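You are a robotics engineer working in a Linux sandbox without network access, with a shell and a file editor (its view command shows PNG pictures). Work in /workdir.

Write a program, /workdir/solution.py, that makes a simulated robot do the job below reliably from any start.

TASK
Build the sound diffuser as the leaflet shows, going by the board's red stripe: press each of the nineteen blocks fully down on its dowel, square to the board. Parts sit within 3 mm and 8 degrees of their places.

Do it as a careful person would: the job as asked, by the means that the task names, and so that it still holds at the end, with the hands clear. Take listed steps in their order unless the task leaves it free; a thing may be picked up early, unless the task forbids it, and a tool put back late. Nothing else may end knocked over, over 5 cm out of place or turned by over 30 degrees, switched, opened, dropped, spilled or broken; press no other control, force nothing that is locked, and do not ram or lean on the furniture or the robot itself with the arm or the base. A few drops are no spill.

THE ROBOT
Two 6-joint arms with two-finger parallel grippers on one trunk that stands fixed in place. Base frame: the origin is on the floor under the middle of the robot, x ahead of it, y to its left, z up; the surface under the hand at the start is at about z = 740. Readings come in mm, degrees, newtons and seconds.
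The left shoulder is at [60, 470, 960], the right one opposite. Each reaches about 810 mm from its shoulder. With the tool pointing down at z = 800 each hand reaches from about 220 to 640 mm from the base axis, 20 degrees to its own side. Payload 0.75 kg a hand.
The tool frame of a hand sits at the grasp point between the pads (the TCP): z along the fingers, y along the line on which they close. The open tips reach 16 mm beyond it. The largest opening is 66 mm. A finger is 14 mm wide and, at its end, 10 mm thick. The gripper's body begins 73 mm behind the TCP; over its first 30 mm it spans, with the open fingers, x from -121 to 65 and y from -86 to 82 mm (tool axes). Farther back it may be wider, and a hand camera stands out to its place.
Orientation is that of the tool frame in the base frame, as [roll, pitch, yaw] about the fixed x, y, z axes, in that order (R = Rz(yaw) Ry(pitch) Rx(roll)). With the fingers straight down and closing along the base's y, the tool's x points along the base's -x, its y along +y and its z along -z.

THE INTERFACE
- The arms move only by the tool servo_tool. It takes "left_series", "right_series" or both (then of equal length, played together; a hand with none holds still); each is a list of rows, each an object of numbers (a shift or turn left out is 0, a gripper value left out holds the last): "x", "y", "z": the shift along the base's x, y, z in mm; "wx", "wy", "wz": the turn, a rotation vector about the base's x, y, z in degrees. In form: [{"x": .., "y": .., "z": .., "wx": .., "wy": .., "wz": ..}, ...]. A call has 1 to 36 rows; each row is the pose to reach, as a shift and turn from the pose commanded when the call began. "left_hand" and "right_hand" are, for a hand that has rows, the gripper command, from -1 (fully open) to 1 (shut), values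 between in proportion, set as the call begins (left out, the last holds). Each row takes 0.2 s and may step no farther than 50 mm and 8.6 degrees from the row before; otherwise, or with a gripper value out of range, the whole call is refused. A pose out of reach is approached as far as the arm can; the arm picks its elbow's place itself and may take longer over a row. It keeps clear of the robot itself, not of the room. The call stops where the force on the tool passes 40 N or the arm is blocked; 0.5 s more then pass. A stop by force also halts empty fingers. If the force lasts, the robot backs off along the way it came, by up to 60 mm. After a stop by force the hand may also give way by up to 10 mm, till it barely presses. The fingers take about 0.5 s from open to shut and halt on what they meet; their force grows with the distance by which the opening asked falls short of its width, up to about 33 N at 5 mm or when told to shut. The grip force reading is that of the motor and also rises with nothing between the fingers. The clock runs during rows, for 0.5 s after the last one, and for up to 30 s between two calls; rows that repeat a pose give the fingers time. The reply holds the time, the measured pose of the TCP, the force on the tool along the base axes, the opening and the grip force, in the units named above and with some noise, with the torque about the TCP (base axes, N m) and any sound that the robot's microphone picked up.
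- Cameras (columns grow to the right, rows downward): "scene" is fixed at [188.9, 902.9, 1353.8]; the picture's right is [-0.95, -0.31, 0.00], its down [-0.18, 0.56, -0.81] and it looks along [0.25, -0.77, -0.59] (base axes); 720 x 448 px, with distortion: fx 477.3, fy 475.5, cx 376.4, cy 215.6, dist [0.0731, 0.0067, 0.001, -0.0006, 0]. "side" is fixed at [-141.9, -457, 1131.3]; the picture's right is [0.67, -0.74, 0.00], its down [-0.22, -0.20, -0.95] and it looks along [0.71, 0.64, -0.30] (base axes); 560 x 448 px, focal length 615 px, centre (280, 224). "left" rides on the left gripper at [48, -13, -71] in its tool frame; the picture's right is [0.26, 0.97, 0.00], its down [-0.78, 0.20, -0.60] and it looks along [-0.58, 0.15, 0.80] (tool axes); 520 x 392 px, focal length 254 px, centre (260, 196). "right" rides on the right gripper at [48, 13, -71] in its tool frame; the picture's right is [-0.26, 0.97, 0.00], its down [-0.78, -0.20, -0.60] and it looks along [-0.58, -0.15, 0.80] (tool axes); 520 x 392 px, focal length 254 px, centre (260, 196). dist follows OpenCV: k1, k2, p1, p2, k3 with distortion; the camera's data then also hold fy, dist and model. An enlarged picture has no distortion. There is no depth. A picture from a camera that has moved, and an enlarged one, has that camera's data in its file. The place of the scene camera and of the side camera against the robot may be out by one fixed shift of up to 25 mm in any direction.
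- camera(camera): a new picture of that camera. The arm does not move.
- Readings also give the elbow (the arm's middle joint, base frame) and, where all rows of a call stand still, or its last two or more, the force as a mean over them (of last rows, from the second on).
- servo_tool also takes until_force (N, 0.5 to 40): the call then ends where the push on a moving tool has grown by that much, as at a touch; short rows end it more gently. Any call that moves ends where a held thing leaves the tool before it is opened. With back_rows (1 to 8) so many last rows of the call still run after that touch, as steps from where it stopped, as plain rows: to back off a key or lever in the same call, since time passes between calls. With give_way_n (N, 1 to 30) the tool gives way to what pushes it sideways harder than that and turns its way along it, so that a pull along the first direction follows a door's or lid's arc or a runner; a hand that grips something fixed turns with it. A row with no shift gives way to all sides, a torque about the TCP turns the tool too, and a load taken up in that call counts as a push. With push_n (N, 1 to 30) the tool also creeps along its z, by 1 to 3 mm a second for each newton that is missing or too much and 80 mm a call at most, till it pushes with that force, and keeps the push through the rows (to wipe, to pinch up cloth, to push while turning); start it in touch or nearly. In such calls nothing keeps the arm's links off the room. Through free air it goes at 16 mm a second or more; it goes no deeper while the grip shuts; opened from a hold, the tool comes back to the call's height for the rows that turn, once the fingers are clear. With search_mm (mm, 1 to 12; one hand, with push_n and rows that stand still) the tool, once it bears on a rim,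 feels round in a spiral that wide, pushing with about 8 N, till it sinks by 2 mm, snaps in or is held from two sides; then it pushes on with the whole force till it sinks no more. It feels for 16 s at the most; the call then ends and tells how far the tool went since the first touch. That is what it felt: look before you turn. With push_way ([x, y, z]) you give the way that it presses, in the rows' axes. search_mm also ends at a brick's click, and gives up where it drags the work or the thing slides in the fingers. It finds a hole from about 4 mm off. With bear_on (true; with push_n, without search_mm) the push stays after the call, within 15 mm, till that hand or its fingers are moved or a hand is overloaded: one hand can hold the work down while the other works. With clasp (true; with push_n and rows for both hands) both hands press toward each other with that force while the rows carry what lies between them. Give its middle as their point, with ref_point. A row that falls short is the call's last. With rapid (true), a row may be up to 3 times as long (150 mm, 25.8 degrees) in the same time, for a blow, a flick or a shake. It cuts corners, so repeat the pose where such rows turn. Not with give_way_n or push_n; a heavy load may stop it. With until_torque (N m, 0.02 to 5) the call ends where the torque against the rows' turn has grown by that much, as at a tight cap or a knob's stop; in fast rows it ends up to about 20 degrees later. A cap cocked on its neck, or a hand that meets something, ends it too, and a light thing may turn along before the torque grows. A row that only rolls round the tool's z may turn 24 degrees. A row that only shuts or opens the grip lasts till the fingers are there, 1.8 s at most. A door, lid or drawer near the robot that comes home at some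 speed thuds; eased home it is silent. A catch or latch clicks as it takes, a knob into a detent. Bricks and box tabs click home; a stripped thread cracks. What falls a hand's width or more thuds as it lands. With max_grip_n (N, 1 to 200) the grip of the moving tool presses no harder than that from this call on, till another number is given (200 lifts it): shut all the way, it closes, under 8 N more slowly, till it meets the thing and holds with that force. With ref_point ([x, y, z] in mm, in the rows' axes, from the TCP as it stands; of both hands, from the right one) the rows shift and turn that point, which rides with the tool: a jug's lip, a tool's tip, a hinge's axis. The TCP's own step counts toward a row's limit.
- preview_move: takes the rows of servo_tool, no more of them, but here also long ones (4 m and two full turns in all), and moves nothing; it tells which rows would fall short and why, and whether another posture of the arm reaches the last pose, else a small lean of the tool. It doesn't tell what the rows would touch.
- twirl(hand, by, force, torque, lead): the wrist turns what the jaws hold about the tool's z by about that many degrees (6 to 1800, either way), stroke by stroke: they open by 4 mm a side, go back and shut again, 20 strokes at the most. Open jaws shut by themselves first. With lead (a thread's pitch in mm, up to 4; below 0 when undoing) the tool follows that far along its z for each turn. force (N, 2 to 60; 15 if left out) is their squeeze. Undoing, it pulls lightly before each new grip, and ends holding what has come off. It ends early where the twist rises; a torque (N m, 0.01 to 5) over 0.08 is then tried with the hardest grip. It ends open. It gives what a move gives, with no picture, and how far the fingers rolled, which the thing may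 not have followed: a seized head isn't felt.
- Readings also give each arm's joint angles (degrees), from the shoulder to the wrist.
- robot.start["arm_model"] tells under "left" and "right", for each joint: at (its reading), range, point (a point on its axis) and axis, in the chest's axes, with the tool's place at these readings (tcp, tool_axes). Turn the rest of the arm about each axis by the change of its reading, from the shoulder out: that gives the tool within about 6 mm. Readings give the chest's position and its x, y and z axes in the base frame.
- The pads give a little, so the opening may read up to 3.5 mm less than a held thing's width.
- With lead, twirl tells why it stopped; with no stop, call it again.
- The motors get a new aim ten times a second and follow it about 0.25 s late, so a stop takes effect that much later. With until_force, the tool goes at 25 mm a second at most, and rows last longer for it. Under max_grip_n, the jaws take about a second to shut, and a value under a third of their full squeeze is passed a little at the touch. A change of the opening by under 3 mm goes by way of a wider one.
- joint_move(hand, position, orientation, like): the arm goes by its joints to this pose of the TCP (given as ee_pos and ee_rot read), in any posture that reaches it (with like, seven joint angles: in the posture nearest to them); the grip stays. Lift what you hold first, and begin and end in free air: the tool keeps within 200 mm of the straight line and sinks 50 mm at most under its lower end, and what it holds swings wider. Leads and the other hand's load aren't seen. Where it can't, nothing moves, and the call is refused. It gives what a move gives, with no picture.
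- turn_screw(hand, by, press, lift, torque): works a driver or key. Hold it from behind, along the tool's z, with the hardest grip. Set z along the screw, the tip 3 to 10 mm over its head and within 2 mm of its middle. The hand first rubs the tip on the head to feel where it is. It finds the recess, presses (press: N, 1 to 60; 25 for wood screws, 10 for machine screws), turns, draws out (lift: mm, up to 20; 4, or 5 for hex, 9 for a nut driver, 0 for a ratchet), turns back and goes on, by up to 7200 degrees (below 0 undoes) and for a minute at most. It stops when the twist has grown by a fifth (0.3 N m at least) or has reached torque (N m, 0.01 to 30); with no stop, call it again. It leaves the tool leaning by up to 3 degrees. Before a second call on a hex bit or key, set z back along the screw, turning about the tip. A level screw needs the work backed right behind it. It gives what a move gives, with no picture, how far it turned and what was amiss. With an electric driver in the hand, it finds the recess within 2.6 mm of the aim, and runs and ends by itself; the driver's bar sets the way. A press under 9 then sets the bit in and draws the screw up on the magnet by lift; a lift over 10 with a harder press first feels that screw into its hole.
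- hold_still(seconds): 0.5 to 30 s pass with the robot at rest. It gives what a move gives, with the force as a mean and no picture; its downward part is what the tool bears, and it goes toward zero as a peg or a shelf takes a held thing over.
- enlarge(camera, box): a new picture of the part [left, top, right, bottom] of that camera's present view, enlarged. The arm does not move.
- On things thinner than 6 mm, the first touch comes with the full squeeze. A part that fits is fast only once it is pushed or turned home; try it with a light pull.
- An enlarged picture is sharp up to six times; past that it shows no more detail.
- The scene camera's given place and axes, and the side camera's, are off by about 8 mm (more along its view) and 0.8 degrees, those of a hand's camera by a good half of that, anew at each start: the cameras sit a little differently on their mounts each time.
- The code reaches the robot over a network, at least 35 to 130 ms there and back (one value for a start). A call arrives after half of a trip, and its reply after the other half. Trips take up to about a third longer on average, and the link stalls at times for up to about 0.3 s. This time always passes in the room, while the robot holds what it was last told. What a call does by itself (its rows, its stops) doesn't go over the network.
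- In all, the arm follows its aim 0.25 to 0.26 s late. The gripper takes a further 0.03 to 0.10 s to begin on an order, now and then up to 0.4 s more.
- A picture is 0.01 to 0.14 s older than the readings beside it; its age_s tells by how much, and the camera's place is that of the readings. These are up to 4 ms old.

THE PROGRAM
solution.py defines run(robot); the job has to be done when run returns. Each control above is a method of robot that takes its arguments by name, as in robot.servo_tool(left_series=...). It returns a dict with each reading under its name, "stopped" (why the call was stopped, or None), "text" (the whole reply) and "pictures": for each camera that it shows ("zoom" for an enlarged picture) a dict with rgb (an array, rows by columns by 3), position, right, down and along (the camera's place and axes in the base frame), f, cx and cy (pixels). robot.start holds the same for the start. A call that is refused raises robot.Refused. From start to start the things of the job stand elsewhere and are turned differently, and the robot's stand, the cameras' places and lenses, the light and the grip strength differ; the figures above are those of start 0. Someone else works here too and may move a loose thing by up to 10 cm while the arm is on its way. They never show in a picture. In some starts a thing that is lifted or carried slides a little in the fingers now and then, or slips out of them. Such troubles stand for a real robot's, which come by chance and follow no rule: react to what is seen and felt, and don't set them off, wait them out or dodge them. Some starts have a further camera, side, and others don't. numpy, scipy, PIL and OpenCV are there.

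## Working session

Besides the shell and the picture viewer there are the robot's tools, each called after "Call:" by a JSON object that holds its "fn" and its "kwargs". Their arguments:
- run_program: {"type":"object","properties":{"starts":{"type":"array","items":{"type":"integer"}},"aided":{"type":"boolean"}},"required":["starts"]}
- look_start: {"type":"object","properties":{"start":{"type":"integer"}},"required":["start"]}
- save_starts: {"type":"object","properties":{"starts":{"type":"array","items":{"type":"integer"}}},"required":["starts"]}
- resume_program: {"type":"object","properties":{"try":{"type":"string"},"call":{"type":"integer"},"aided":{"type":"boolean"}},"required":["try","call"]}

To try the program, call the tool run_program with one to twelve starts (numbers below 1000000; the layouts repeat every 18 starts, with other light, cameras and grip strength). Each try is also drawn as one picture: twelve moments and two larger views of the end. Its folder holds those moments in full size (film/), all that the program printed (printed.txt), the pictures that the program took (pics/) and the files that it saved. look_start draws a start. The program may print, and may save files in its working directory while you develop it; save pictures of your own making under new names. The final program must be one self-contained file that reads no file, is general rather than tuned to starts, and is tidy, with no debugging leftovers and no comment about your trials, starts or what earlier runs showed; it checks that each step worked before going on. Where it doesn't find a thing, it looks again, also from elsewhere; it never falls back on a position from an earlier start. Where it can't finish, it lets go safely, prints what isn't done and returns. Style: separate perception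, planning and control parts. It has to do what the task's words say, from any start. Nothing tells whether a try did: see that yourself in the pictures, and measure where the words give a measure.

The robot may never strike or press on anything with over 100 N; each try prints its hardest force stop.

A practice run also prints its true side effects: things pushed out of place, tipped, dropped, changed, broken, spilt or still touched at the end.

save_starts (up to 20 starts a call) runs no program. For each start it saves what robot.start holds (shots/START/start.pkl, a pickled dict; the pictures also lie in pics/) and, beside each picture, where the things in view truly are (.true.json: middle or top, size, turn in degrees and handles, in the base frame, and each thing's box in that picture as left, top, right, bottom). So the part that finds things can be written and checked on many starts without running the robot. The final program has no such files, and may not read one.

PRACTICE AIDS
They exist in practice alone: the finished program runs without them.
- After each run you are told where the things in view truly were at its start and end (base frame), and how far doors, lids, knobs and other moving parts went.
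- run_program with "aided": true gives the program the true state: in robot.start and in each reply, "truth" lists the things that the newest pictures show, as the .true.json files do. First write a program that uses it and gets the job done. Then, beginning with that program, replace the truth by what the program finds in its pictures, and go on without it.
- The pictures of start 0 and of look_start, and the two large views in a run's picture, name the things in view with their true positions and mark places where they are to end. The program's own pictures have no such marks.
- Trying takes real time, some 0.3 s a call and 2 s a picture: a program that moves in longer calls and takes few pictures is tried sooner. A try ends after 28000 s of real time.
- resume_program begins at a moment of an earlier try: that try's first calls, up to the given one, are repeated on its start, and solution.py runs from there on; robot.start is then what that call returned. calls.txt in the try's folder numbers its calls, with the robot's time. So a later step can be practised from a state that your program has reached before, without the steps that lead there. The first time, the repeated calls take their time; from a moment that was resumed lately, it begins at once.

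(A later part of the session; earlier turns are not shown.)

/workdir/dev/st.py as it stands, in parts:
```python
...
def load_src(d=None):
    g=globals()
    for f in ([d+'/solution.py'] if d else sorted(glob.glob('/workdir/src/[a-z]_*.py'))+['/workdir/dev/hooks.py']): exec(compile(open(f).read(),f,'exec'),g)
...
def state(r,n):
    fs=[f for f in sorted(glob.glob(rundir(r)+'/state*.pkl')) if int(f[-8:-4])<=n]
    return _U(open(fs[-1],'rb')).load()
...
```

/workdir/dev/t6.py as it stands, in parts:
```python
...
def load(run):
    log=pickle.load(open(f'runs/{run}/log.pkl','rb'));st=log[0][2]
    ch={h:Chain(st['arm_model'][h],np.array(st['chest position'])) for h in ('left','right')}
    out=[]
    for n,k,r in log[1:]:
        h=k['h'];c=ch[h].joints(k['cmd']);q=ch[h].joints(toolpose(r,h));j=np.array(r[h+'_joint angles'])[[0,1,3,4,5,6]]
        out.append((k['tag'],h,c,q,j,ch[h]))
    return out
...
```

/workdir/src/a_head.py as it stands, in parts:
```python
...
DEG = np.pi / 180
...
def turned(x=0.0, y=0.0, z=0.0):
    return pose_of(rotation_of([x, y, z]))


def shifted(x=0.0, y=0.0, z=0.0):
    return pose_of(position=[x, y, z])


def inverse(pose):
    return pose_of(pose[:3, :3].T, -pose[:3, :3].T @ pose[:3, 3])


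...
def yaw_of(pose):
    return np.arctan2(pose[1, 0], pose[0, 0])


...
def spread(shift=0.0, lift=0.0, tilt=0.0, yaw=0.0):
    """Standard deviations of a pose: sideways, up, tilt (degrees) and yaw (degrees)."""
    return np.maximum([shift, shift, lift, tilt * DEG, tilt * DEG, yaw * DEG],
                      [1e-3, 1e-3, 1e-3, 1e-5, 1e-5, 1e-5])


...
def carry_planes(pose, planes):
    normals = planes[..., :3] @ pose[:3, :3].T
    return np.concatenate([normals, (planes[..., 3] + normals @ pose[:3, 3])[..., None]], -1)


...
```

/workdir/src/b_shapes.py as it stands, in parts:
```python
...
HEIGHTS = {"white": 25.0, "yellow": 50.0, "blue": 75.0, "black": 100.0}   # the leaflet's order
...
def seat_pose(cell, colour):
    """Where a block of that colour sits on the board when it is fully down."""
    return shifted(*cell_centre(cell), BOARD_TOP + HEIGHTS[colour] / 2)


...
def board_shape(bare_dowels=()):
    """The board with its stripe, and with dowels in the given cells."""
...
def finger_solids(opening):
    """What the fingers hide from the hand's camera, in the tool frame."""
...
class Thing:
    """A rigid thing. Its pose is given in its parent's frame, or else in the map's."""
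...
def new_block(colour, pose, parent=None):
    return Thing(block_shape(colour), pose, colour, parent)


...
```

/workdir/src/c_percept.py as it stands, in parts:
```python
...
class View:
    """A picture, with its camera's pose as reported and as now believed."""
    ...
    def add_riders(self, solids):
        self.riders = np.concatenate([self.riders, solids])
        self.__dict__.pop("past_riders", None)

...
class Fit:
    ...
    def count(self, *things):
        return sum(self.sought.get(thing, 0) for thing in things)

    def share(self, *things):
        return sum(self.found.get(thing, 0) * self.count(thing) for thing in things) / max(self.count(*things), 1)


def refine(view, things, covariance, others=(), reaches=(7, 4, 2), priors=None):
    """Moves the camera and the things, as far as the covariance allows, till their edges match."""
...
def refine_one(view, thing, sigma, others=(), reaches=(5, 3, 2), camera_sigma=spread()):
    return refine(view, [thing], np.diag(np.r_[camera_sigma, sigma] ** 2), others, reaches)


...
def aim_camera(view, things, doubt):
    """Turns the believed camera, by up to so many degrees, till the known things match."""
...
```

Call:
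{"fn": "run_program", "kwargs": {"starts": [1006,1007,1008,1009,1010,1011,1012,1013,1014,1015,1016,1017]}}

```text
start 1006: the program ran to its end; ended at 1289 s after 641 calls; force stops 0; side effects: none; picture: runs/026_start1006/film.png
truly, at the start (base frame, mm): diffuser board middle [528.0, 156.0, 755.0], turned -94.0 degrees; short diffuser block middle [501.0, 308.0, 752.0], turned -84.0 degrees; short diffuser block middle [391.0, -58.0, 752.0], turned 176.0 degrees; short diffuser block middle [368.0, 183.0, 752.0], turned 177.0 degrees; short diffuser block middle [484.0, -36.0, 752.0], turned -107.0 degrees; short diffuser block middle [370.0, 66.0, 752.0], turned -25.0 degrees; medium diffuser block middle [391.0, 526.0, 765.0], turned 128.0 degrees; medium diffuser block middle [479.0, 403.0, 765.0], turned -75.0 degrees; medium diffuser block middle [500.0, -126.0, 765.0], turned -121.0 degrees; medium diffuser block middle [418.0, 401.0, 765.0], turned 135.0 degrees; medium diffuser block middle [411.0, 0.0, 765.0], turned -70.0 degrees; long diffuser block middle [592.0, -150.0, 777.0], turned -22.0 degrees; long diffuser block middle [546.0, 15.0, 777.0], turned -92.0 degrees; long diffuser block middle [513.0, 483.0, 777.0], turned 143.0 degrees; long diffuser block middle [542.0, -44.0, 777.0], turned -108.0 degrees; long diffuser block middle [540.0, 367.0, 777.0], turned -121.0 degrees
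truly, at the end (base frame, mm): diffuser board middle [523.0, 161.0, 755.0], turned -94.0 degrees; short diffuser block middle [563.0, 158.0, 771.0], turned -95.0 degrees; short diffuser block middle [453.0, 130.0, 771.0], turned 86.0 degrees; short diffuser block middle [522.0, 89.0, 771.0], turned 175.0 degrees; short diffuser block middle [497.0, 235.0, 771.0], turned -5.0 degrees; short diffuser block middle [602.0, 191.0, 771.0], turned -5.0 degrees; medium diffuser block middle [524.0, 125.0, 783.0], turned -5.0 degrees; medium diffuser block middle [461.0, 238.0, 783.0], turned -95.0 degrees; medium diffuser block middle [491.0, 164.0, 783.0], turned 176.0 degrees; medium diffuser block middle [566.0, 194.0, 783.0], turned 85.0 degrees; medium diffuser block middle [593.0, 83.0, 783.0], turned -4.0 degrees; long diffuser block middle [530.0, 197.0, 796.0], turned -5.0 degrees; long diffuser block middle [560.0, 122.0, 796.0], turned 86.0 degrees; long diffuser block middle [486.0, 92.0, 796.0], turned 85.0 degrees; long diffuser block middle [456.0, 166.0, 796.0], turned -95.0 degrees; long diffuser block middle [605.0, 227.0, 796.0], turned -94.0 degrees
Done: all nineteen blocks are pressed home

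start 1007: the program ran to its end; ended at 1204 s after 567 calls; force stops 0; side effects: none; picture: runs/026_start1007/film.png
truly, at the start (base frame, mm): diffuser board middle [418.0, 164.0, 755.0], turned -90.0 degrees; short diffuser block middle [390.0, 342.0, 752.0], turned -86.0 degrees; short diffuser block middle [303.0, -45.0, 752.0], turned 87.0 degrees; short diffuser block middle [304.0, 301.0, 752.0], turned -15.0 degrees; short diffuser block middle [379.0, 6.0, 752.0], turned 156.0 degrees; short diffuser block middle [310.0, 8.0, 752.0], turned -84.0 degrees; medium diffuser block middle [301.0, 526.0, 765.0], turned 60.0 degrees; medium diffuser block middle [372.0, 417.0, 765.0], turned 24.0 degrees; medium diffuser block middle [360.0, -164.0, 765.0], turned 50.0 degrees; medium diffuser block middle [303.0, 422.0, 765.0], turned -106.0 degrees; medium diffuser block middle [446.0, 16.0, 765.0], turned -118.0 degrees; long diffuser block middle [516.0, -246.0, 777.0], turned -163.0 degrees; long diffuser block middle [509.0, -8.0, 777.0], turned -93.0 degrees; long diffuser block middle [374.0, 484.0, 777.0], turned -69.0 degrees; long diffuser block middle [361.0, -87.0, 777.0], turned -117.0 degrees; long diffuser block middle [455.0, 446.0, 777.0], turned -37.0 degrees
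truly, at the end (base frame, mm): diffuser board middle [416.0, 168.0, 755.0], turned -90.0 degrees; short diffuser block middle [456.0, 168.0, 771.0], turned -90.0 degrees; short diffuser block middle [384.0, 240.0, 771.0], turned 180.0 degrees; short diffuser block middle [420.0, 96.0, 771.0], turned 0.0 degrees; short diffuser block middle [348.0, 132.0, 771.0], turned 90.0 degrees; short diffuser block middle [492.0, 204.0, 771.0], turned 0.0 degrees; medium diffuser block middle [384.0, 168.0, 783.0], turned 0.0 degrees; medium diffuser block middle [420.0, 132.0, 783.0], turned 0.0 degrees; medium diffuser block middle [348.0, 240.0, 783.0], turned 0.0 degrees; medium diffuser block middle [492.0, 96.0, 783.0], turned -90.0 degrees; medium diffuser block middle [456.0, 204.0, 783.0], turned 180.0 degrees; long diffuser block middle [420.0, 204.0, 796.0], turned 180.0 degrees; long diffuser block middle [348.0, 168.0, 796.0], turned -1.0 degrees; long diffuser block middle [456.0, 132.0, 796.0], turned -90.0 degrees; long diffuser block middle [492.0, 240.0, 796.0], turned -180.0 degrees; long diffuser block middle [384.0, 96.0, 796.0], turned 0.0 degrees
Trying again: a white block is not free to take where it was
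Done: all nineteen blocks are pressed home

start 1008: the program ran to its end; ended at 1285 s after 563 calls; force stops 0; side effects: none; picture: runs/026_start1008/film.png
truly, at the start (base frame, mm): diffuser board middle [442.0, 228.0, 755.0], turned -93.0 degrees; short diffuser block middle [423.0, 369.0, 752.0], turned -99.0 degrees; short diffuser block middle [323.0, 63.0, 752.0], turned -135.0 degrees; short diffuser block middle [361.0, 381.0, 752.0], turned -91.0 degrees; short diffuser block middle [383.0, -144.0, 752.0], turned -81.0 degrees; short diffuser block middle [395.0, 1.0, 752.0], turned -37.0 degrees; medium diffuser block middle [427.0, 571.0, 765.0], turned 107.0 degrees; medium diffuser block middle [418.0, 467.0, 765.0], turned 119.0 degrees; medium diffuser block middle [508.0, -196.0, 765.0], turned -124.0 degrees; medium diffuser block middle [328.0, 447.0, 765.0], turned -87.0 degrees; medium diffuser block middle [403.0, 64.0, 765.0], turned -117.0 degrees; long diffuser block middle [414.0, -70.0, 777.0], turned 15.0 degrees; long diffuser block middle [481.0, 15.0, 777.0], turned 171.0 degrees; long diffuser block middle [545.0, 536.0, 777.0], turned -62.0 degrees; long diffuser block middle [490.0, -57.0, 777.0], turned -75.0 degrees; long diffuser block middle [488.0, 450.0, 777.0], turned -89.0 degrees
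truly, at the end (base frame, mm): diffuser board middle [442.0, 230.0, 755.0], turned -93.0 degrees; short diffuser block middle [520.0, 262.0, 771.0], turned -94.0 degrees; short diffuser block middle [442.0, 158.0, 771.0], turned -93.0 degrees; short diffuser block middle [482.0, 228.0, 771.0], turned -94.0 degrees; short diffuser block middle [372.0, 197.0, 771.0], turned -94.0 degrees; short diffuser block middle [414.0, 303.0, 771.0], turned -93.0 degrees; medium diffuser block middle [514.0, 154.0, 783.0], turned 87.0 degrees; medium diffuser block middle [410.0, 231.0, 783.0], turned 87.0 degrees; medium diffuser block middle [378.0, 305.0, 783.0], turned -93.0 degrees; medium diffuser block middle [444.0, 194.0, 783.0], turned 177.0 degrees; medium diffuser block middle [484.0, 264.0, 783.0], turned 177.0 degrees; long diffuser block middle [448.0, 265.0, 796.0], turned 86.0 degrees; long diffuser block middle [406.0, 160.0, 796.0], turned 176.0 degrees; long diffuser block middle [480.0, 192.0, 796.0], turned -93.0 degrees; long diffuser block middle [374.0, 233.0, 796.0], turned -3.0 degrees; long diffuser block middle [522.0, 298.0, 796.0], turned -94.0 degrees
Done: all nineteen blocks are pressed home

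start 1009: the program ran to its end; ended at 1071 s after 557 calls; force stops 0; side effects: none; picture: runs/026_start1009/film.png
truly, at the start (base frame, mm): diffuser board middle [406.0, 220.0, 755.0], turned -90.0 degrees; short diffuser block middle [362.0, 379.0, 752.0], turned -76.0 degrees; short diffuser block middle [307.0, 9.0, 752.0], turned 156.0 degrees; short diffuser block middle [291.0, 362.0, 752.0], turned -97.0 degrees; short diffuser block middle [335.0, -72.0, 752.0], turned -88.0 degrees; short diffuser block middle [349.0, 81.0, 752.0], turned -81.0 degrees; medium diffuser block middle [346.0, 542.0, 765.0], turned 158.0 degrees; medium diffuser block middle [410.0, 479.0, 765.0], turned -91.0 degrees; medium diffuser block middle [306.0, -128.0, 765.0], turned -73.0 degrees; medium diffuser block middle [322.0, 445.0, 765.0], turned 15.0 degrees; medium diffuser block middle [491.0, 44.0, 765.0], turned -172.0 degrees; long diffuser block middle [391.0, -118.0, 777.0], turned -8.0 degrees; long diffuser block middle [590.0, 129.0, 777.0], turned 6.0 degrees; long diffuser block middle [478.0, 529.0, 777.0], turned 42.0 degrees; long diffuser block middle [430.0, -31.0, 777.0], turned -69.0 degrees; long diffuser block middle [536.0, 442.0, 777.0], turned -108.0 degrees
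truly, at the end (base frame, mm): diffuser board middle [403.0, 221.0, 755.0], turned -91.0 degrees; short diffuser block middle [443.0, 221.0, 771.0], turned -91.0 degrees; short diffuser block middle [335.0, 186.0, 771.0], turned 89.0 degrees; short diffuser block middle [407.0, 149.0, 771.0], turned 179.0 degrees; short diffuser block middle [372.0, 293.0, 771.0], turned -1.0 degrees; short diffuser block middle [480.0, 256.0, 771.0], turned -1.0 degrees; medium diffuser block middle [444.0, 257.0, 783.0], turned 89.0 degrees; medium diffuser block middle [407.0, 185.0, 783.0], turned 179.0 degrees; medium diffuser block middle [336.0, 294.0, 783.0], turned 0.0 degrees; medium diffuser block middle [479.0, 148.0, 783.0], turned 0.0 degrees; medium diffuser block middle [371.0, 221.0, 783.0], turned -90.0 degrees; long diffuser block middle [335.0, 222.0, 796.0], turned -1.0 degrees; long diffuser block middle [408.0, 257.0, 796.0], turned -1.0 degrees; long diffuser block middle [443.0, 185.0, 796.0], turned -1.0 degrees; long diffuser block middle [371.0, 149.0, 796.0], turned -1.0 degrees; long diffuser block middle [480.0, 292.0, 796.0], turned 179.0 degrees
Done: all nineteen blocks are pressed home

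start 1010: the program ran to its end; ended at 1236 s after 561 calls; force stops 0; side effects: none; picture: runs/026_start1010/film.png
truly, at the start (base frame, mm): diffuser board middle [406.0, 170.0, 755.0], turned -90.0 degrees; short diffuser block middle [339.0, 309.0, 752.0], turned -103.0 degrees; short diffuser block middle [286.0, -59.0, 752.0], turned -72.0 degrees; short diffuser block middle [276.0, 320.0, 752.0], turned 14.0 degrees; short diffuser block middle [370.0, -220.0, 752.0], turned 117.0 degrees; short diffuser block middle [285.0, 30.0, 752.0], turned -110.0 degrees; medium diffuser block middle [300.0, 497.0, 765.0], turned -54.0 degrees; medium diffuser block middle [445.0, 331.0, 765.0], turned -75.0 degrees; medium diffuser block middle [367.0, -146.0, 765.0], turned -105.0 degrees; medium diffuser block middle [307.0, 408.0, 765.0], turned -92.0 degrees; medium diffuser block middle [371.0, 30.0, 765.0], turned 43.0 degrees; long diffuser block middle [442.0, -167.0, 777.0], turned -11.0 degrees; long diffuser block middle [559.0, 117.0, 777.0], turned -122.0 degrees; long diffuser block middle [370.0, 455.0, 777.0], turned -116.0 degrees; long diffuser block middle [410.0, -63.0, 777.0], turned -70.0 degrees; long diffuser block middle [444.0, 398.0, 777.0], turned -75.0 degrees
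truly, at the end (base frame, mm): diffuser board middle [405.0, 173.0, 755.0], turned -91.0 degrees; short diffuser block middle [408.0, 101.0, 771.0], turned -91.0 degrees; short diffuser block middle [336.0, 137.0, 771.0], turned -91.0 degrees; short diffuser block middle [445.0, 172.0, 771.0], turned -1.0 degrees; short diffuser block middle [373.0, 245.0, 771.0], turned 179.0 degrees; short diffuser block middle [481.0, 208.0, 771.0], turned -91.0 degrees; medium diffuser block middle [445.0, 208.0, 783.0], turned 179.0 degrees; medium diffuser block middle [373.0, 173.0, 783.0], turned -90.0 degrees; medium diffuser block middle [337.0, 245.0, 783.0], turned 90.0 degrees; medium diffuser block middle [408.0, 137.0, 783.0], turned 179.0 degrees; medium diffuser block middle [480.0, 100.0, 783.0], turned 89.0 degrees; long diffuser block middle [337.0, 173.0, 796.0], turned 89.0 degrees; long diffuser block middle [481.0, 244.0, 796.0], turned 180.0 degrees; long diffuser block middle [372.0, 101.0, 796.0], turned -90.0 degrees; long diffuser block middle [409.0, 209.0, 796.0], turned 179.0 degrees; long diffuser block middle [444.0, 136.0, 796.0], turned -90.0 degrees
Trying again: a yellow block is not free to take where it was
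Done: all nineteen blocks are pressed home

start 1011: the program ran to its end; ended at 1264 s after 588 calls; force stops 0; side effects: none; picture: runs/026_start1011/film.png
truly, at the start (base frame, mm): diffuser board middle [371.0, 133.0, 755.0], turned -88.0 degrees; short diffuser block middle [392.0, 275.0, 752.0], turned -88.0 degrees; short diffuser block middle [314.0, -108.0, 752.0], turned -89.0 degrees; short diffuser block middle [309.0, 272.0, 752.0], turned -173.0 degrees; short diffuser block middle [296.0, -215.0, 752.0], turned -2.0 degrees; short diffuser block middle [289.0, -43.0, 752.0], turned 162.0 degrees; medium diffuser block middle [307.0, 394.0, 765.0], turned -21.0 degrees; medium diffuser block middle [385.0, 355.0, 765.0], turned -85.0 degrees; medium diffuser block middle [387.0, -211.0, 765.0], turned -83.0 degrees; medium diffuser block middle [325.0, 337.0, 765.0], turned -83.0 degrees; medium diffuser block middle [378.0, -39.0, 765.0], turned -92.0 degrees; long diffuser block middle [492.0, -143.0, 777.0], turned 47.0 degrees; long diffuser block middle [433.0, -11.0, 777.0], turned -87.0 degrees; long diffuser block middle [380.0, 423.0, 777.0], turned 27.0 degrees; long diffuser block middle [386.0, -110.0, 777.0], turned -94.0 degrees; long diffuser block middle [444.0, 341.0, 777.0], turned -58.0 degrees
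truly, at the end (base frame, mm): diffuser board middle [369.0, 140.0, 755.0], turned -88.0 degrees; short diffuser block middle [376.0, 68.0, 771.0], turned -88.0 degrees; short diffuser block middle [334.0, 210.0, 771.0], turned 92.0 degrees; short diffuser block middle [409.0, 141.0, 771.0], turned -178.0 degrees; short diffuser block middle [303.0, 101.0, 771.0], turned -88.0 degrees; short diffuser block middle [444.0, 179.0, 771.0], turned -178.0 degrees; medium diffuser block middle [448.0, 71.0, 783.0], turned -88.0 degrees; medium diffuser block middle [408.0, 177.0, 783.0], turned -178.0 degrees; medium diffuser block middle [298.0, 209.0, 783.0], turned 2.0 degrees; medium diffuser block middle [375.0, 104.0, 783.0], turned -178.0 degrees; medium diffuser block middle [337.0, 138.0, 783.0], turned -178.0 degrees; long diffuser block middle [372.0, 176.0, 796.0], turned -178.0 degrees; long diffuser block middle [442.0, 215.0, 796.0], turned 1.0 degrees; long diffuser block middle [411.0, 105.0, 796.0], turned 3.0 degrees; long diffuser block middle [301.0, 137.0, 796.0], turned 2.0 degrees; long diffuser block middle [340.0, 66.0, 796.0], turned 2.0 degrees
Trying again: a yellow block is not free to take where it was
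Done: all nineteen blocks are pressed home

start 1012: the program ran to its end; ended at 1308 s after 619 calls; force stops 0; side effects: none; picture: runs/026_start1012/film.png
truly, at the start (base frame, mm): diffuser board middle [456.0, 170.0, 755.0], turned -90.0 degrees; short diffuser block middle [373.0, 323.0, 752.0], turned -83.0 degrees; short diffuser block middle [316.0, -61.0, 752.0], turned -114.0 degrees; short diffuser block middle [314.0, 321.0, 752.0], turned -149.0 degrees; short diffuser block middle [366.0, -153.0, 752.0], turned -17.0 degrees; short diffuser block middle [365.0, 36.0, 752.0], turned -90.0 degrees; medium diffuser block middle [365.0, 488.0, 765.0], turned -97.0 degrees; medium diffuser block middle [397.0, 388.0, 765.0], turned -152.0 degrees; medium diffuser block middle [459.0, -227.0, 765.0], turned -123.0 degrees; medium diffuser block middle [337.0, 382.0, 765.0], turned -77.0 degrees; medium diffuser block middle [465.0, 22.0, 765.0], turned 11.0 degrees; long diffuser block middle [662.0, -73.0, 777.0], turned 24.0 degrees; long diffuser block middle [575.0, -16.0, 777.0], turned -79.0 degrees; long diffuser block middle [441.0, 456.0, 777.0], turned -142.0 degrees; long diffuser block middle [400.0, -72.0, 777.0], turned -71.0 degrees; long diffuser block middle [562.0, 406.0, 777.0], turned 130.0 degrees
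truly, at the end (base frame, mm): diffuser board middle [454.0, 172.0, 755.0], turned -90.0 degrees; short diffuser block middle [494.0, 172.0, 771.0], turned -1.0 degrees; short diffuser block middle [386.0, 137.0, 771.0], turned -91.0 degrees; short diffuser block middle [530.0, 208.0, 771.0], turned 180.0 degrees; short diffuser block middle [422.0, 244.0, 771.0], turned -91.0 degrees; short diffuser block middle [458.0, 100.0, 771.0], turned -1.0 degrees; medium diffuser block middle [458.0, 136.0, 783.0], turned 179.0 degrees; medium diffuser block middle [422.0, 172.0, 783.0], turned 89.0 degrees; medium diffuser block middle [386.0, 245.0, 783.0], turned 180.0 degrees; medium diffuser block middle [494.0, 208.0, 783.0], turned 180.0 degrees; medium diffuser block middle [530.0, 100.0, 783.0], turned 90.0 degrees; long diffuser block middle [458.0, 208.0, 796.0], turned 0.0 degrees; long diffuser block middle [386.0, 173.0, 796.0], turned -1.0 degrees; long diffuser block middle [494.0, 136.0, 796.0], turned 180.0 degrees; long diffuser block middle [422.0, 100.0, 796.0], turned -1.0 degrees; long diffuser block middle [530.0, 244.0, 796.0], turned -91.0 degrees
Done: all nineteen blocks are pressed home

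start 1013: the program ran to its end; ended at 1291 s after 595 calls; force stops 0; side effects: none; picture: runs/026_start1013/film.png
truly, at the start (base frame, mm): diffuser board middle [405.0, 165.0, 755.0], turned -88.0 degrees; short diffuser block middle [462.0, 315.0, 752.0], turned -85.0 degrees; short diffuser block middle [277.0, -60.0, 752.0], turned -87.0 degrees; short diffuser block middle [308.0, 309.0, 752.0], turned -37.0 degrees; short diffuser block middle [389.0, -167.0, 752.0], turned 67.0 degrees; short diffuser block middle [310.0, -2.0, 752.0], turned -93.0 degrees; medium diffuser block middle [326.0, 479.0, 765.0], turned -174.0 degrees; medium diffuser block middle [440.0, 370.0, 765.0], turned -85.0 degrees; medium diffuser block middle [307.0, -113.0, 765.0], turned -7.0 degrees; medium diffuser block middle [315.0, 378.0, 765.0], turned 170.0 degrees; medium diffuser block middle [377.0, 9.0, 765.0], turned -87.0 degrees; long diffuser block middle [462.0, -132.0, 777.0], turned -35.0 degrees; long diffuser block middle [447.0, 21.0, 777.0], turned -13.0 degrees; long diffuser block middle [397.0, 450.0, 777.0], turned -97.0 degrees; long diffuser block middle [423.0, -46.0, 777.0], turned 103.0 degrees; long diffuser block middle [508.0, 455.0, 777.0], turned -56.0 degrees
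truly, at the end (base frame, mm): diffuser board middle [404.0, 167.0, 755.0], turned -88.0 degrees; short diffuser block middle [370.0, 238.0, 771.0], turned -89.0 degrees; short diffuser block middle [410.0, 95.0, 771.0], turned 2.0 degrees; short diffuser block middle [444.0, 168.0, 771.0], turned -89.0 degrees; short diffuser block middle [337.0, 129.0, 771.0], turned 1.0 degrees; short diffuser block middle [479.0, 205.0, 771.0], turned -88.0 degrees; medium diffuser block middle [482.0, 97.0, 783.0], turned -178.0 degrees; medium diffuser block middle [443.0, 204.0, 783.0], turned 1.0 degrees; medium diffuser block middle [334.0, 237.0, 783.0], turned 92.0 degrees; medium diffuser block middle [409.0, 131.0, 783.0], turned 92.0 degrees; medium diffuser block middle [372.0, 166.0, 783.0], turned -178.0 degrees; long diffuser block middle [336.0, 165.0, 796.0], turned 91.0 degrees; long diffuser block middle [478.0, 241.0, 796.0], turned 1.0 degrees; long diffuser block middle [445.0, 132.0, 796.0], turned -88.0 degrees; long diffuser block middle [407.0, 203.0, 796.0], turned 1.0 degrees; long diffuser block middle [374.0, 94.0, 796.0], turned 1.0 degrees
Trying again: a white block does not show where it was
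Done: all nineteen blocks are pressed home

start 1014: the program ran to its end; ended at 1158 s after 562 calls; force stops 0; side effects: none; picture: runs/026_start1014/film.png
truly, at the start (base frame, mm): diffuser board middle [378.0, 221.0, 755.0], turned -93.0 degrees; short diffuser block middle [364.0, 385.0, 752.0], turned -96.0 degrees; short diffuser block middle [299.0, -32.0, 752.0], turned -174.0 degrees; short diffuser block middle [286.0, 367.0, 752.0], turned -92.0 degrees; short diffuser block middle [368.0, -180.0, 752.0], turned -42.0 degrees; short diffuser block middle [300.0, 58.0, 752.0], turned 101.0 degrees; medium diffuser block middle [318.0, 572.0, 765.0], turned 71.0 degrees; medium diffuser block middle [389.0, 470.0, 765.0], turned 93.0 degrees; medium diffuser block middle [478.0, -181.0, 765.0], turned -64.0 degrees; medium diffuser block middle [296.0, 443.0, 765.0], turned -84.0 degrees; medium diffuser block middle [367.0, 27.0, 765.0], turned -119.0 degrees; long diffuser block middle [473.0, -105.0, 777.0], turned -61.0 degrees; long diffuser block middle [516.0, 73.0, 777.0], turned -103.0 degrees; long diffuser block middle [376.0, 525.0, 777.0], turned -90.0 degrees; long diffuser block middle [375.0, -50.0, 777.0], turned 74.0 degrees; long diffuser block middle [504.0, 457.0, 777.0], turned 62.0 degrees
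truly, at the end (base frame, mm): diffuser board middle [377.0, 224.0, 755.0], turned -93.0 degrees; short diffuser block middle [455.0, 256.0, 771.0], turned -93.0 degrees; short diffuser block middle [307.0, 192.0, 771.0], turned 87.0 degrees; short diffuser block middle [417.0, 222.0, 771.0], turned -94.0 degrees; short diffuser block middle [349.0, 298.0, 771.0], turned -3.0 degrees; short diffuser block middle [377.0, 152.0, 771.0], turned 176.0 degrees; medium diffuser block middle [449.0, 148.0, 783.0], turned 87.0 degrees; medium diffuser block middle [345.0, 226.0, 783.0], turned 177.0 degrees; medium diffuser block middle [313.0, 300.0, 783.0], turned -93.0 degrees; medium diffuser block middle [379.0, 188.0, 783.0], turned 177.0 degrees; medium diffuser block middle [419.0, 258.0, 783.0], turned -93.0 degrees; long diffuser block middle [309.0, 228.0, 796.0], turned -93.0 degrees; long diffuser block middle [341.0, 154.0, 796.0], turned -94.0 degrees; long diffuser block middle [457.0, 292.0, 796.0], turned 177.0 degrees; long diffuser block middle [383.0, 260.0, 796.0], turned 86.0 degrees; long diffuser block middle [415.0, 186.0, 796.0], turned 87.0 degrees
Done: all nineteen blocks are pressed home

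start 1015: the program ran to its end; ended at 1228 s after 558 calls; force stops 0; side effects: none; picture: runs/026_start1015/film.png
truly, at the start (base frame, mm): diffuser board middle [366.0, 173.0, 755.0], turned -93.0 degrees; short diffuser block middle [427.0, 354.0, 752.0], turned -90.0 degrees; short diffuser block middle [314.0, -37.0, 752.0], turned 47.0 degrees; short diffuser block middle [320.0, 328.0, 752.0], turned -85.0 degrees; short diffuser block middle [325.0, -180.0, 752.0], turned -157.0 degrees; short diffuser block middle [378.0, 26.0, 752.0], turned -107.0 degrees; medium diffuser block middle [288.0, 499.0, 765.0], turned 149.0 degrees; medium diffuser block middle [441.0, 404.0, 765.0], turned -95.0 degrees; medium diffuser block middle [449.0, -150.0, 765.0], turned -155.0 degrees; medium diffuser block middle [303.0, 402.0, 765.0], turned 4.0 degrees; medium diffuser block middle [435.0, 3.0, 765.0], turned 177.0 degrees; long diffuser block middle [612.0, -105.0, 777.0], turned 39.0 degrees; long diffuser block middle [575.0, 48.0, 777.0], turned 59.0 degrees; long diffuser block middle [353.0, 466.0, 777.0], turned -111.0 degrees; long diffuser block middle [421.0, -54.0, 777.0], turned -72.0 degrees; long diffuser block middle [511.0, 431.0, 777.0], turned 144.0 degrees
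truly, at the end (base frame, mm): diffuser board middle [363.0, 177.0, 755.0], turned -92.0 degrees; short diffuser block middle [294.0, 144.0, 771.0], turned -93.0 degrees; short diffuser block middle [364.0, 105.0, 771.0], turned 87.0 degrees; short diffuser block middle [441.0, 210.0, 771.0], turned -93.0 degrees; short diffuser block middle [335.0, 251.0, 771.0], turned -93.0 degrees; short diffuser block middle [403.0, 176.0, 771.0], turned -93.0 degrees; medium diffuser block middle [405.0, 212.0, 783.0], turned 87.0 degrees; medium diffuser block middle [436.0, 102.0, 783.0], turned -92.0 degrees; medium diffuser block middle [299.0, 252.0, 783.0], turned -92.0 degrees; medium diffuser block middle [366.0, 141.0, 783.0], turned -93.0 degrees; medium diffuser block middle [331.0, 179.0, 783.0], turned -93.0 degrees; long diffuser block middle [296.0, 180.0, 796.0], turned 88.0 degrees; long diffuser block middle [369.0, 213.0, 796.0], turned -93.0 degrees; long diffuser block middle [402.0, 140.0, 796.0], turned -93.0 degrees; long diffuser block middle [442.0, 246.0, 796.0], turned -93.0 degrees; long diffuser block middle [328.0, 107.0, 796.0], turned 177.0 degrees
Done: all nineteen blocks are pressed home

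start 1016: the program ran to its end; ended at 1382 s after 640 calls; force stops 0; side effects: none; picture: runs/026_start1016/film.png
truly, at the start (base frame, mm): diffuser board middle [503.0, 131.0, 755.0], turned -86.0 degrees; short diffuser block middle [446.0, 303.0, 752.0], turned -76.0 degrees; short diffuser block middle [355.0, -61.0, 752.0], turned -93.0 degrees; short diffuser block middle [345.0, 248.0, 752.0], turned -88.0 degrees; short diffuser block middle [363.0, -173.0, 752.0], turned -89.0 degrees; short diffuser block middle [339.0, 7.0, 752.0], turned 40.0 degrees; medium diffuser block middle [322.0, 447.0, 765.0], turned 21.0 degrees; medium diffuser block middle [407.0, 360.0, 765.0], turned -74.0 degrees; medium diffuser block middle [438.0, -183.0, 765.0], turned 70.0 degrees; medium diffuser block middle [339.0, 332.0, 765.0], turned -87.0 degrees; medium diffuser block middle [425.0, -39.0, 765.0], turned 132.0 degrees; long diffuser block middle [573.0, -174.0, 777.0], turned -4.0 degrees; long diffuser block middle [534.0, -51.0, 777.0], turned -171.0 degrees; long diffuser block middle [415.0, 429.0, 777.0], turned 65.0 degrees; long diffuser block middle [423.0, -101.0, 777.0], turned -78.0 degrees; long diffuser block middle [596.0, 387.0, 777.0], turned 158.0 degrees
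truly, at the end (base frame, mm): diffuser board middle [503.0, 133.0, 755.0], turned -86.0 degrees; short diffuser block middle [543.0, 136.0, 771.0], turned 4.0 degrees; short diffuser block middle [438.0, 93.0, 771.0], turned -177.0 degrees; short diffuser block middle [577.0, 174.0, 771.0], turned -87.0 degrees; short diffuser block middle [467.0, 203.0, 771.0], turned -87.0 degrees; short diffuser block middle [512.0, 62.0, 771.0], turned 93.0 degrees; medium diffuser block middle [541.0, 172.0, 783.0], turned -87.0 degrees; medium diffuser block middle [510.0, 98.0, 783.0], turned -177.0 degrees; medium diffuser block middle [431.0, 201.0, 783.0], turned 94.0 degrees; medium diffuser block middle [471.0, 131.0, 783.0], turned -177.0 degrees; medium diffuser block middle [584.0, 66.0, 783.0], turned -176.0 degrees; long diffuser block middle [505.0, 169.0, 796.0], turned 93.0 degrees; long diffuser block middle [436.0, 129.0, 796.0], turned -87.0 degrees; long diffuser block middle [546.0, 100.0, 796.0], turned 93.0 degrees; long diffuser block middle [575.0, 210.0, 796.0], turned -87.0 degrees; long diffuser block middle [476.0, 59.0, 796.0], turned -86.0 degrees
Trying again: the fingers did not get down round the block
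Trying again: something is in the left hand's way
Trying again: a white block is not free to take where it was
Done: all nineteen blocks are pressed home

start 1017: the program ran to its end; ended at 1172 s after 542 calls; force stops 0; side effects: none; picture: runs/026_start1017/film.png
truly, at the start (base frame, mm): diffuser board middle [446.0, 329.0, 755.0], turned -89.0 degrees; short diffuser block middle [382.0, 484.0, 752.0], turned -141.0 degrees; short diffuser block middle [375.0, 91.0, 752.0], turned -87.0 degrees; short diffuser block middle [320.0, 494.0, 752.0], turned -104.0 degrees; short diffuser block middle [361.0, -50.0, 752.0], turned 178.0 degrees; short diffuser block middle [393.0, 183.0, 752.0], turned -99.0 degrees; medium diffuser block middle [404.0, 662.0, 765.0], turned -64.0 degrees; medium diffuser block middle [424.0, 553.0, 765.0], turned -130.0 degrees; medium diffuser block middle [491.0, -76.0, 765.0], turned -124.0 degrees; medium diffuser block middle [446.0, 469.0, 765.0], turned -81.0 degrees; medium diffuser block middle [456.0, 162.0, 765.0], turned 25.0 degrees; long diffuser block middle [531.0, 144.0, 777.0], turned -146.0 degrees; long diffuser block middle [631.0, 243.0, 777.0], turned 140.0 degrees; long diffuser block middle [513.0, 633.0, 777.0], turned -76.0 degrees; long diffuser block middle [489.0, 56.0, 777.0], turned -50.0 degrees; long diffuser block middle [505.0, 560.0, 777.0], turned -81.0 degrees
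truly, at the end (base frame, mm): diffuser board middle [444.0, 331.0, 755.0], turned -89.0 degrees; short diffuser block middle [449.0, 259.0, 771.0], turned -90.0 degrees; short diffuser block middle [376.0, 294.0, 771.0], turned 90.0 degrees; short diffuser block middle [519.0, 368.0, 771.0], turned -90.0 degrees; short diffuser block middle [411.0, 403.0, 771.0], turned -179.0 degrees; short diffuser block middle [484.0, 332.0, 771.0], turned -90.0 degrees; medium diffuser block middle [521.0, 260.0, 783.0], turned -89.0 degrees; medium diffuser block middle [412.0, 331.0, 783.0], turned -179.0 degrees; medium diffuser block middle [375.0, 402.0, 783.0], turned -89.0 degrees; medium diffuser block middle [483.0, 368.0, 783.0], turned -179.0 degrees; medium diffuser block middle [448.0, 295.0, 783.0], turned 1.0 degrees; long diffuser block middle [413.0, 259.0, 796.0], turned -90.0 degrees; long diffuser block middle [376.0, 330.0, 796.0], turned 0.0 degrees; long diffuser block middle [519.0, 404.0, 796.0], turned -89.0 degrees; long diffuser block middle [447.0, 367.0, 796.0], turned 0.0 degrees; long diffuser block middle [484.0, 296.0, 796.0], turned -89.0 degrees
Trying again: a white block is not free to take where it was
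Trying again: something is in the left hand's way
Trying again: the hand has no room at the dowel
Done: all nineteen blocks are pressed home
```

```bash
cd /workdir; ls runs/026_start1016 runs/026_start1016/film; ls runs/026_start1016/pics | tail -4; python3 -c "
from PIL import Image;import glob
print([(f.split('/')[-1],Image.open(f).size) for f in sorted(glob.glob('runs/026_start1016/film/*.png'))][-3:],Image.open('runs/026_start1016/film.png').size)"; head -c 600 runs/026_start1016/calls.txt
```

```text
runs/026_start1016:
calls.txt
film
film.png
pics
printed.txt
solution.py

runs/026_start1016/film:
00_0s.png
01_36s.png
02_90s.png
03_138s.png
04_205s.png
05_298s.png
06_476s.png
07_661s.png
08_866s.png
09_1019s.png
10_1195s.png
11_1382s.png
694_left.json
694_left.png
696_left.json
696_left.png
[('09_1019s.png', (640, 400)), ('10_1195s.png', (640, 400)), ('11_1382s.png', (640, 400))] (1280, 1000)
1 0.8 s joint_move
2 1.7 s joint_move
3 5.8 s servo_tool
4 9.1 s servo_tool
5 9.2 s camera
6 11.8 s servo_tool
7 12.0 s camera
8 17.9 s servo_tool
9 18.0 s camera
10 24.4 s servo_tool
11 24.6 s camera
12 29.6 s servo_tool
13 29.8 s camera
14 36.2 s servo_tool
15 36.4 s camera
16 38.8 s servo_tool
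17 39.0 s camera
18 41.8 s servo_tool
19 46.7 s servo_tool
20 46.8 s camera
21 49.0 s servo_tool
22 49.2 s camera
23 53.9 s servo_tool
24 54.0 s camera
25 58.9 s servo_tool
26 59.0 s camera
27 73.7 s servo_tool
28 77.2 s servo_tool
29 85.1 s servo_tool
30 86.7 s servo_tool
31 86.8 s camera
32 88.6 s s
```

View /workdir/runs/026_start1016/film.png

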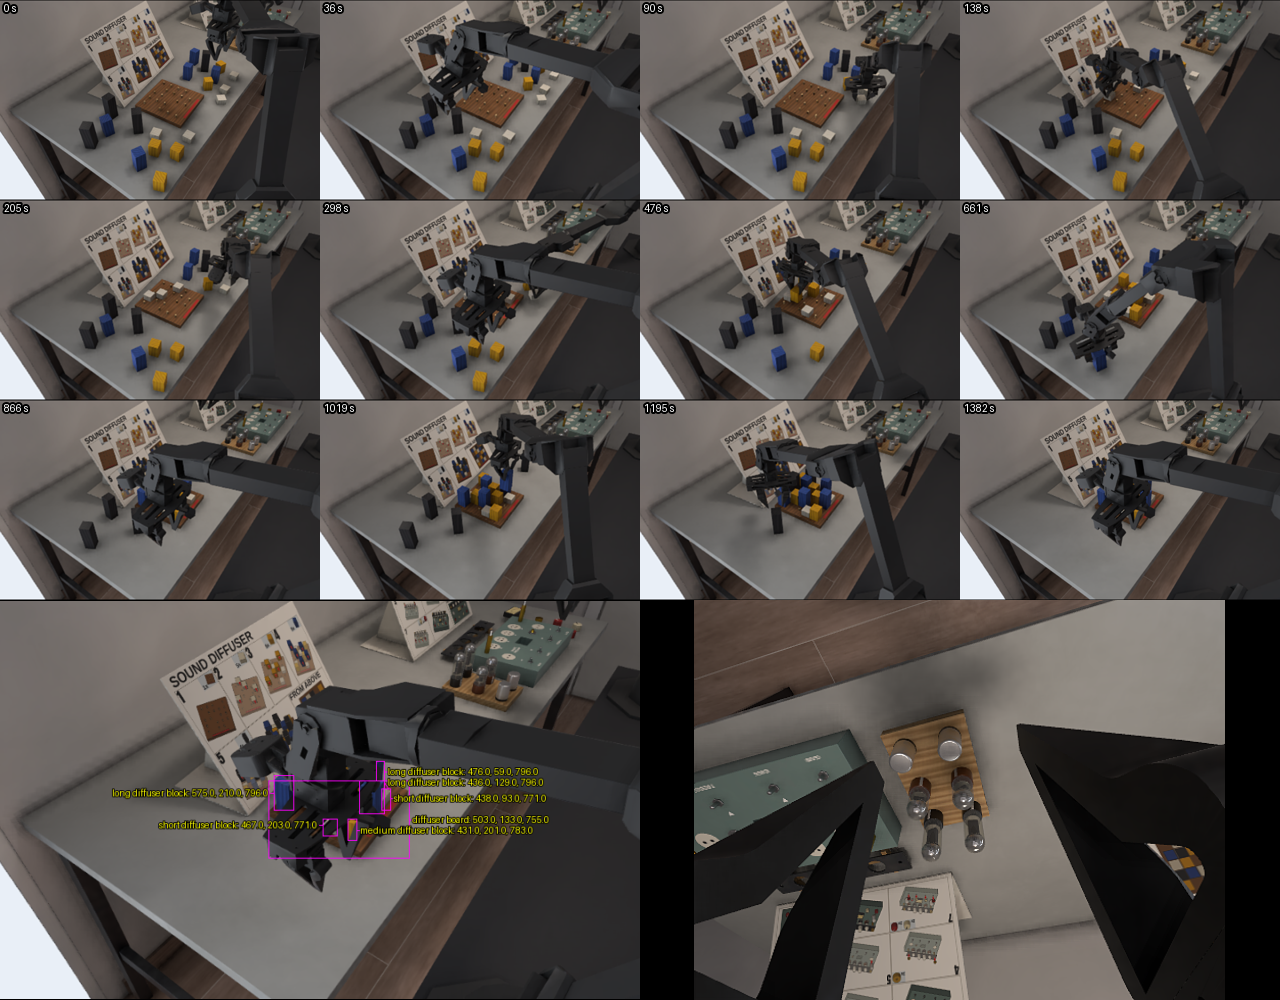

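```bash
cd /workdir; cat > dev/ends.py <<'E'
import sys,glob,cv2,numpy as np
ims=[]
for d in sorted(glob.glob('/workdir/runs/'+sys.argv[1]+'_*')):
    f=sorted(glob.glob(d+'/pics/*.png'),key=lambda f:int(f.split('/')[-1].split('_')[0]))[-1]
    im=cv2.imread(f);h=cv2.cvtColor(im,cv2.COLOR_BGR2HSV)
    m=((h[...,0]>100)&(h[...,0]<130)&(h[...,1]>110)&(h[...,2]>45)).astype(np.uint8);m=cv2.morphologyEx(m,cv2.MORPH_OPEN,np.ones((7,7)))
    y,x=np.median(np.argwhere(m),0).astype(int);x=np.clip(x,140,380);y=np.clip(y,130,262)
    c=im[y-130:y+130,x-140:x+140];c=(255*(c/255.)**0.7).astype(np.uint8);c=cv2.resize(c,None,fx=1.35,fy=1.35,interpolation=cv2.INTER_CUBIC)
    cv2.putText(c,d.split('start')[-1],(4,20),0,.7,(0,255,255),2);ims.append(c)
ims+=[ims[0]*0]*(-len(ims)%4)
cv2.imwrite('/workdir/v/t.png',np.vstack([np.hstack(ims[i:i+4]) for i in range(0,len(ims),4)]))
E
python3 dev/ends.py 026
```

```text
numpy/_core/fromnumeric.py:3860: RuntimeWarning: Mean of empty slice.
  return _methods._mean(a, axis=axis, dtype=dtype,
numpy/_core/_methods.py:136: RuntimeWarning: invalid value encountered in divide
  ret = um.true_divide(
/workdir/dev/ends.py:7: RuntimeWarning: invalid value encountered in cast
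  y,x=np.median(np.argwhere(m),0).astype(int);x=np.clip(x,140,380);y=np.clip(y,130,262)
```

View /workdir/v/t.png

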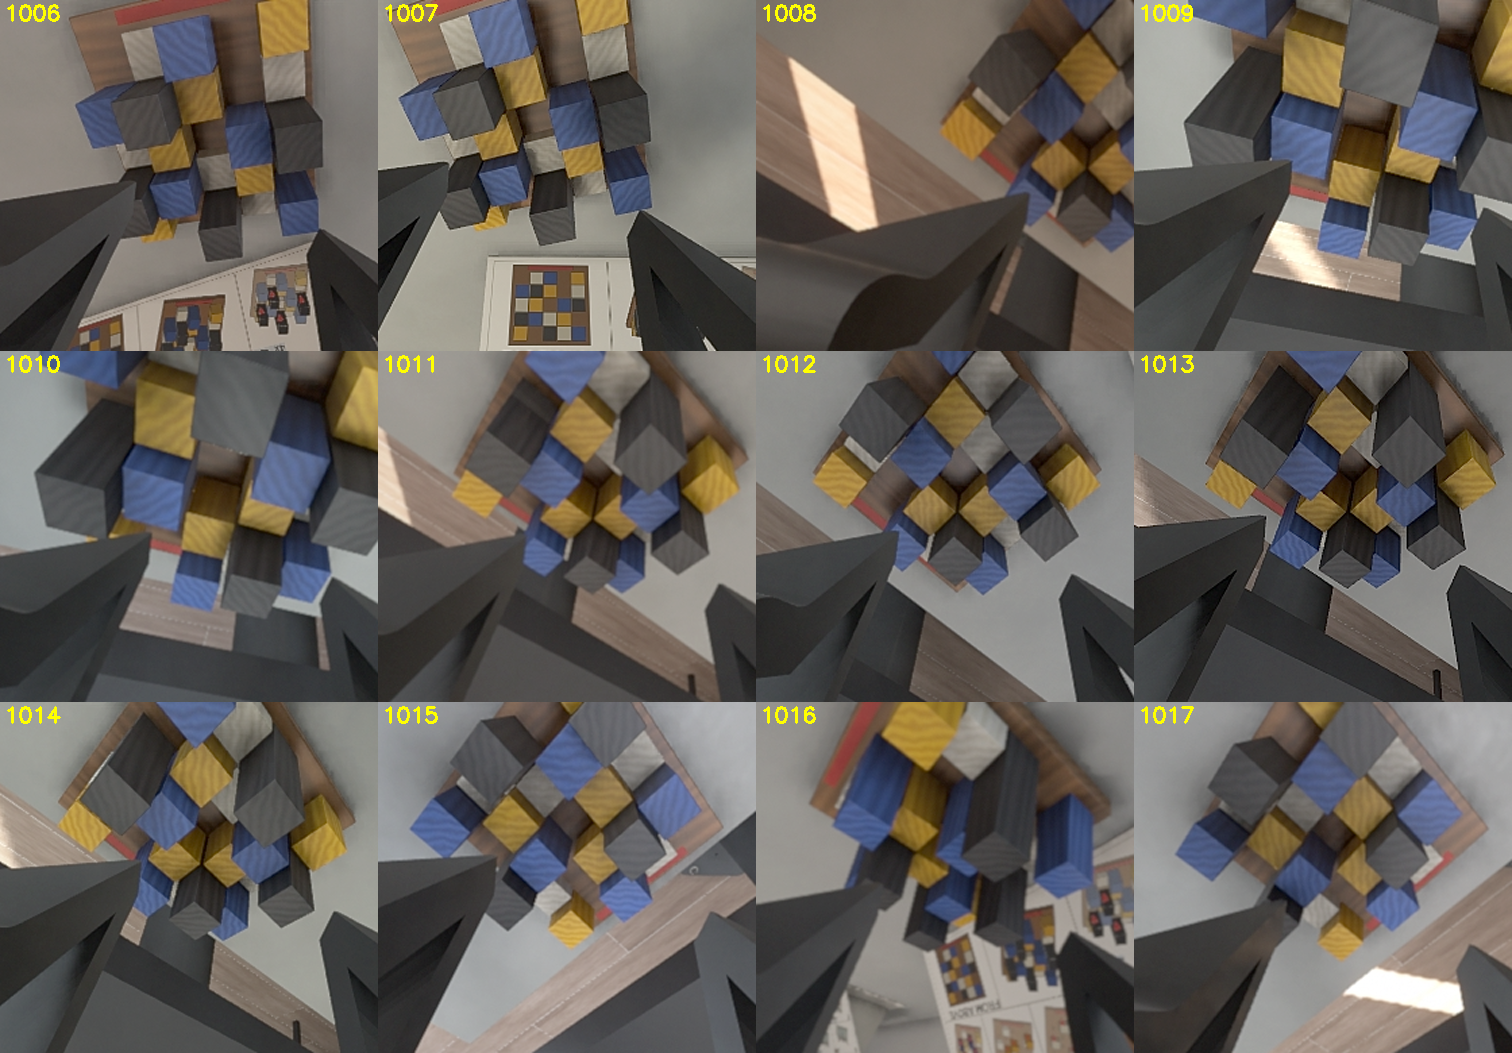

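```bash
cd /workdir; cat > dev/measure.py <<'E'
import json
exec(open('/workdir/dev/st.py').read());load_src()
S=state('025_start310',600);plan=S.world.plan;arms={a.side:a for a in S.arms}
def measure(d,bx,by,byaw):
    fs=sorted(glob.glob(d+'/pics/*.png'),key=lambda f:int(f.split('/')[-1].split('_')[0]))[-4:]
    board=Thing(board_shape(),shifted(bx,by,740)@turned(z=byaw*DEG))
    blocks={c:new_block(k,seat_pose(c,k),board) for c,k in plan.items()};views=[]
    for f in fs[-2:]:
        p=json.load(open(f[:-3]+'json'));p['rgb']=cv2.imread(f)[...,::-1];v=View(p);a=arms['left' if 'left' in f else 'right']
        v.grey=np.median(v.rgb.reshape(-1,3)[np.ptp(v.rgb.reshape(-1,3),axis=1)<25],0).clip(90);v.add_riders(carry_planes(inverse(a.nominal_mount),finger_solids(50)))
        T=[board]+list(blocks.values());best=None;P=v.pose
        for doubt in (4,8,12):
            v.pose=P;aim_camera(v,T,doubt)
            fit=refine(v,T,np.diag(np.concatenate([spread(12,12,2,2)]+[spread()]*20)**2),(),(11,7,4,2,2))
            if best is None or fit.share(*T)>best[0]: best=fit.share(*T),v.pose
        v.pose=best[1];views.append(v)
    out=[]
    for c,b in blocks.items():
        if b.colour!='black': continue
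        r=[]
        for v in views:
            b.pose=seat_pose(c,'black');o=[t for t in T if t is not b]
            fit=refine_one(v,b,spread(3,6,0.5,6),o,(6,4,2,2));e=inverse(seat_pose(c,'black'))@b.pose
            r.append((fit.count(b)*fit.share(b),fit.share(b),np.linalg.norm(e[:2,3]),e[2,3],yaw_of(e)/DEG))
        b.pose=seat_pose(c,'black');out.append(max(r))
    o=np.array(out);print(d[-4:],'edge pts min %d share min %.2f | aside max %.1f  height %.1f..%.1f  turn max %.1f'%(o[:,0].min(),o[:,1].min(),o[:,2].max(),o[:,3].min(),o[:,3].max(),np.abs(o[:,4]).max()))
if __name__=='__main__':
    print({k:[c for c in plan if plan[c]==k] for k in HEIGHTS})
    for a in sys.argv[2:]:
        s,*b=a.split(',');measure('/workdir/runs/%s_start%s'%(sys.argv[1],s),*map(float,b))
E
python3 dev/measure.py 026 1006,523,161,-94 1007,416,168,-90 1008,442,230,-93 1009,403,221,-91 1010,405,173,-91 1011,369,140,-88 1012,454,172,-90 1013,404,167,-88 1014,377,224,-93 1015,363,177,-92 1016,503,133,-86 1017,444,331,-89
```

```text
{'white': [(-2, -1), (-1, 2), (0, 1), (1, -2), (2, 0)], 'yellow': [(-2, -2), (-1, 1), (0, -1), (1, 0), (2, 2)], 'blue': [(-2, 2), (-1, 0), (0, -2), (1, 1), (2, -1)], 'black': [(-2, 0), (0, 2), (1, -1), (2, 1)]}
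1006 edge pts min 33 share min 0.83 | aside max 1.3  height -2.1..-1.3  turn max 0.6
1007 edge pts min 70 share min 0.78 | aside max 0.5  height -1.1..-0.6  turn max 0.5
1008 edge pts min 60 share min 0.77 | aside max 3.5  height -4.2..14.0  turn max 1.0
1009 edge pts min 54 share min 0.91 | aside max 1.8  height -3.6..0.4  turn max 0.3
1010 edge pts min 55 share min 0.80 | aside max 2.7  height -2.2..-1.1  turn max 0.8
1011 edge pts min 54 share min 0.59 | aside max 3.8  height -1.8..4.6  turn max 1.1
1012 edge pts min 62 share min 0.78 | aside max 1.3  height -3.3..-1.4  turn max 0.4
1013 edge pts min 66 share min 0.82 | aside max 1.9  height -2.1..1.6  turn max 0.9
1014 edge pts min 64 share min 0.76 | aside max 4.6  height -2.3..8.4  turn max 1.7
1015 edge pts min 64 share min 0.72 | aside max 3.0  height -3.5..12.0  turn max 0.4
1016 edge pts min 57 share min 0.70 | aside max 5.4  height -3.2..1.8  turn max 2.0
1017 edge pts min 59 share min 0.75 | aside max 2.7  height -3.0..0.7  turn max 1.6
```

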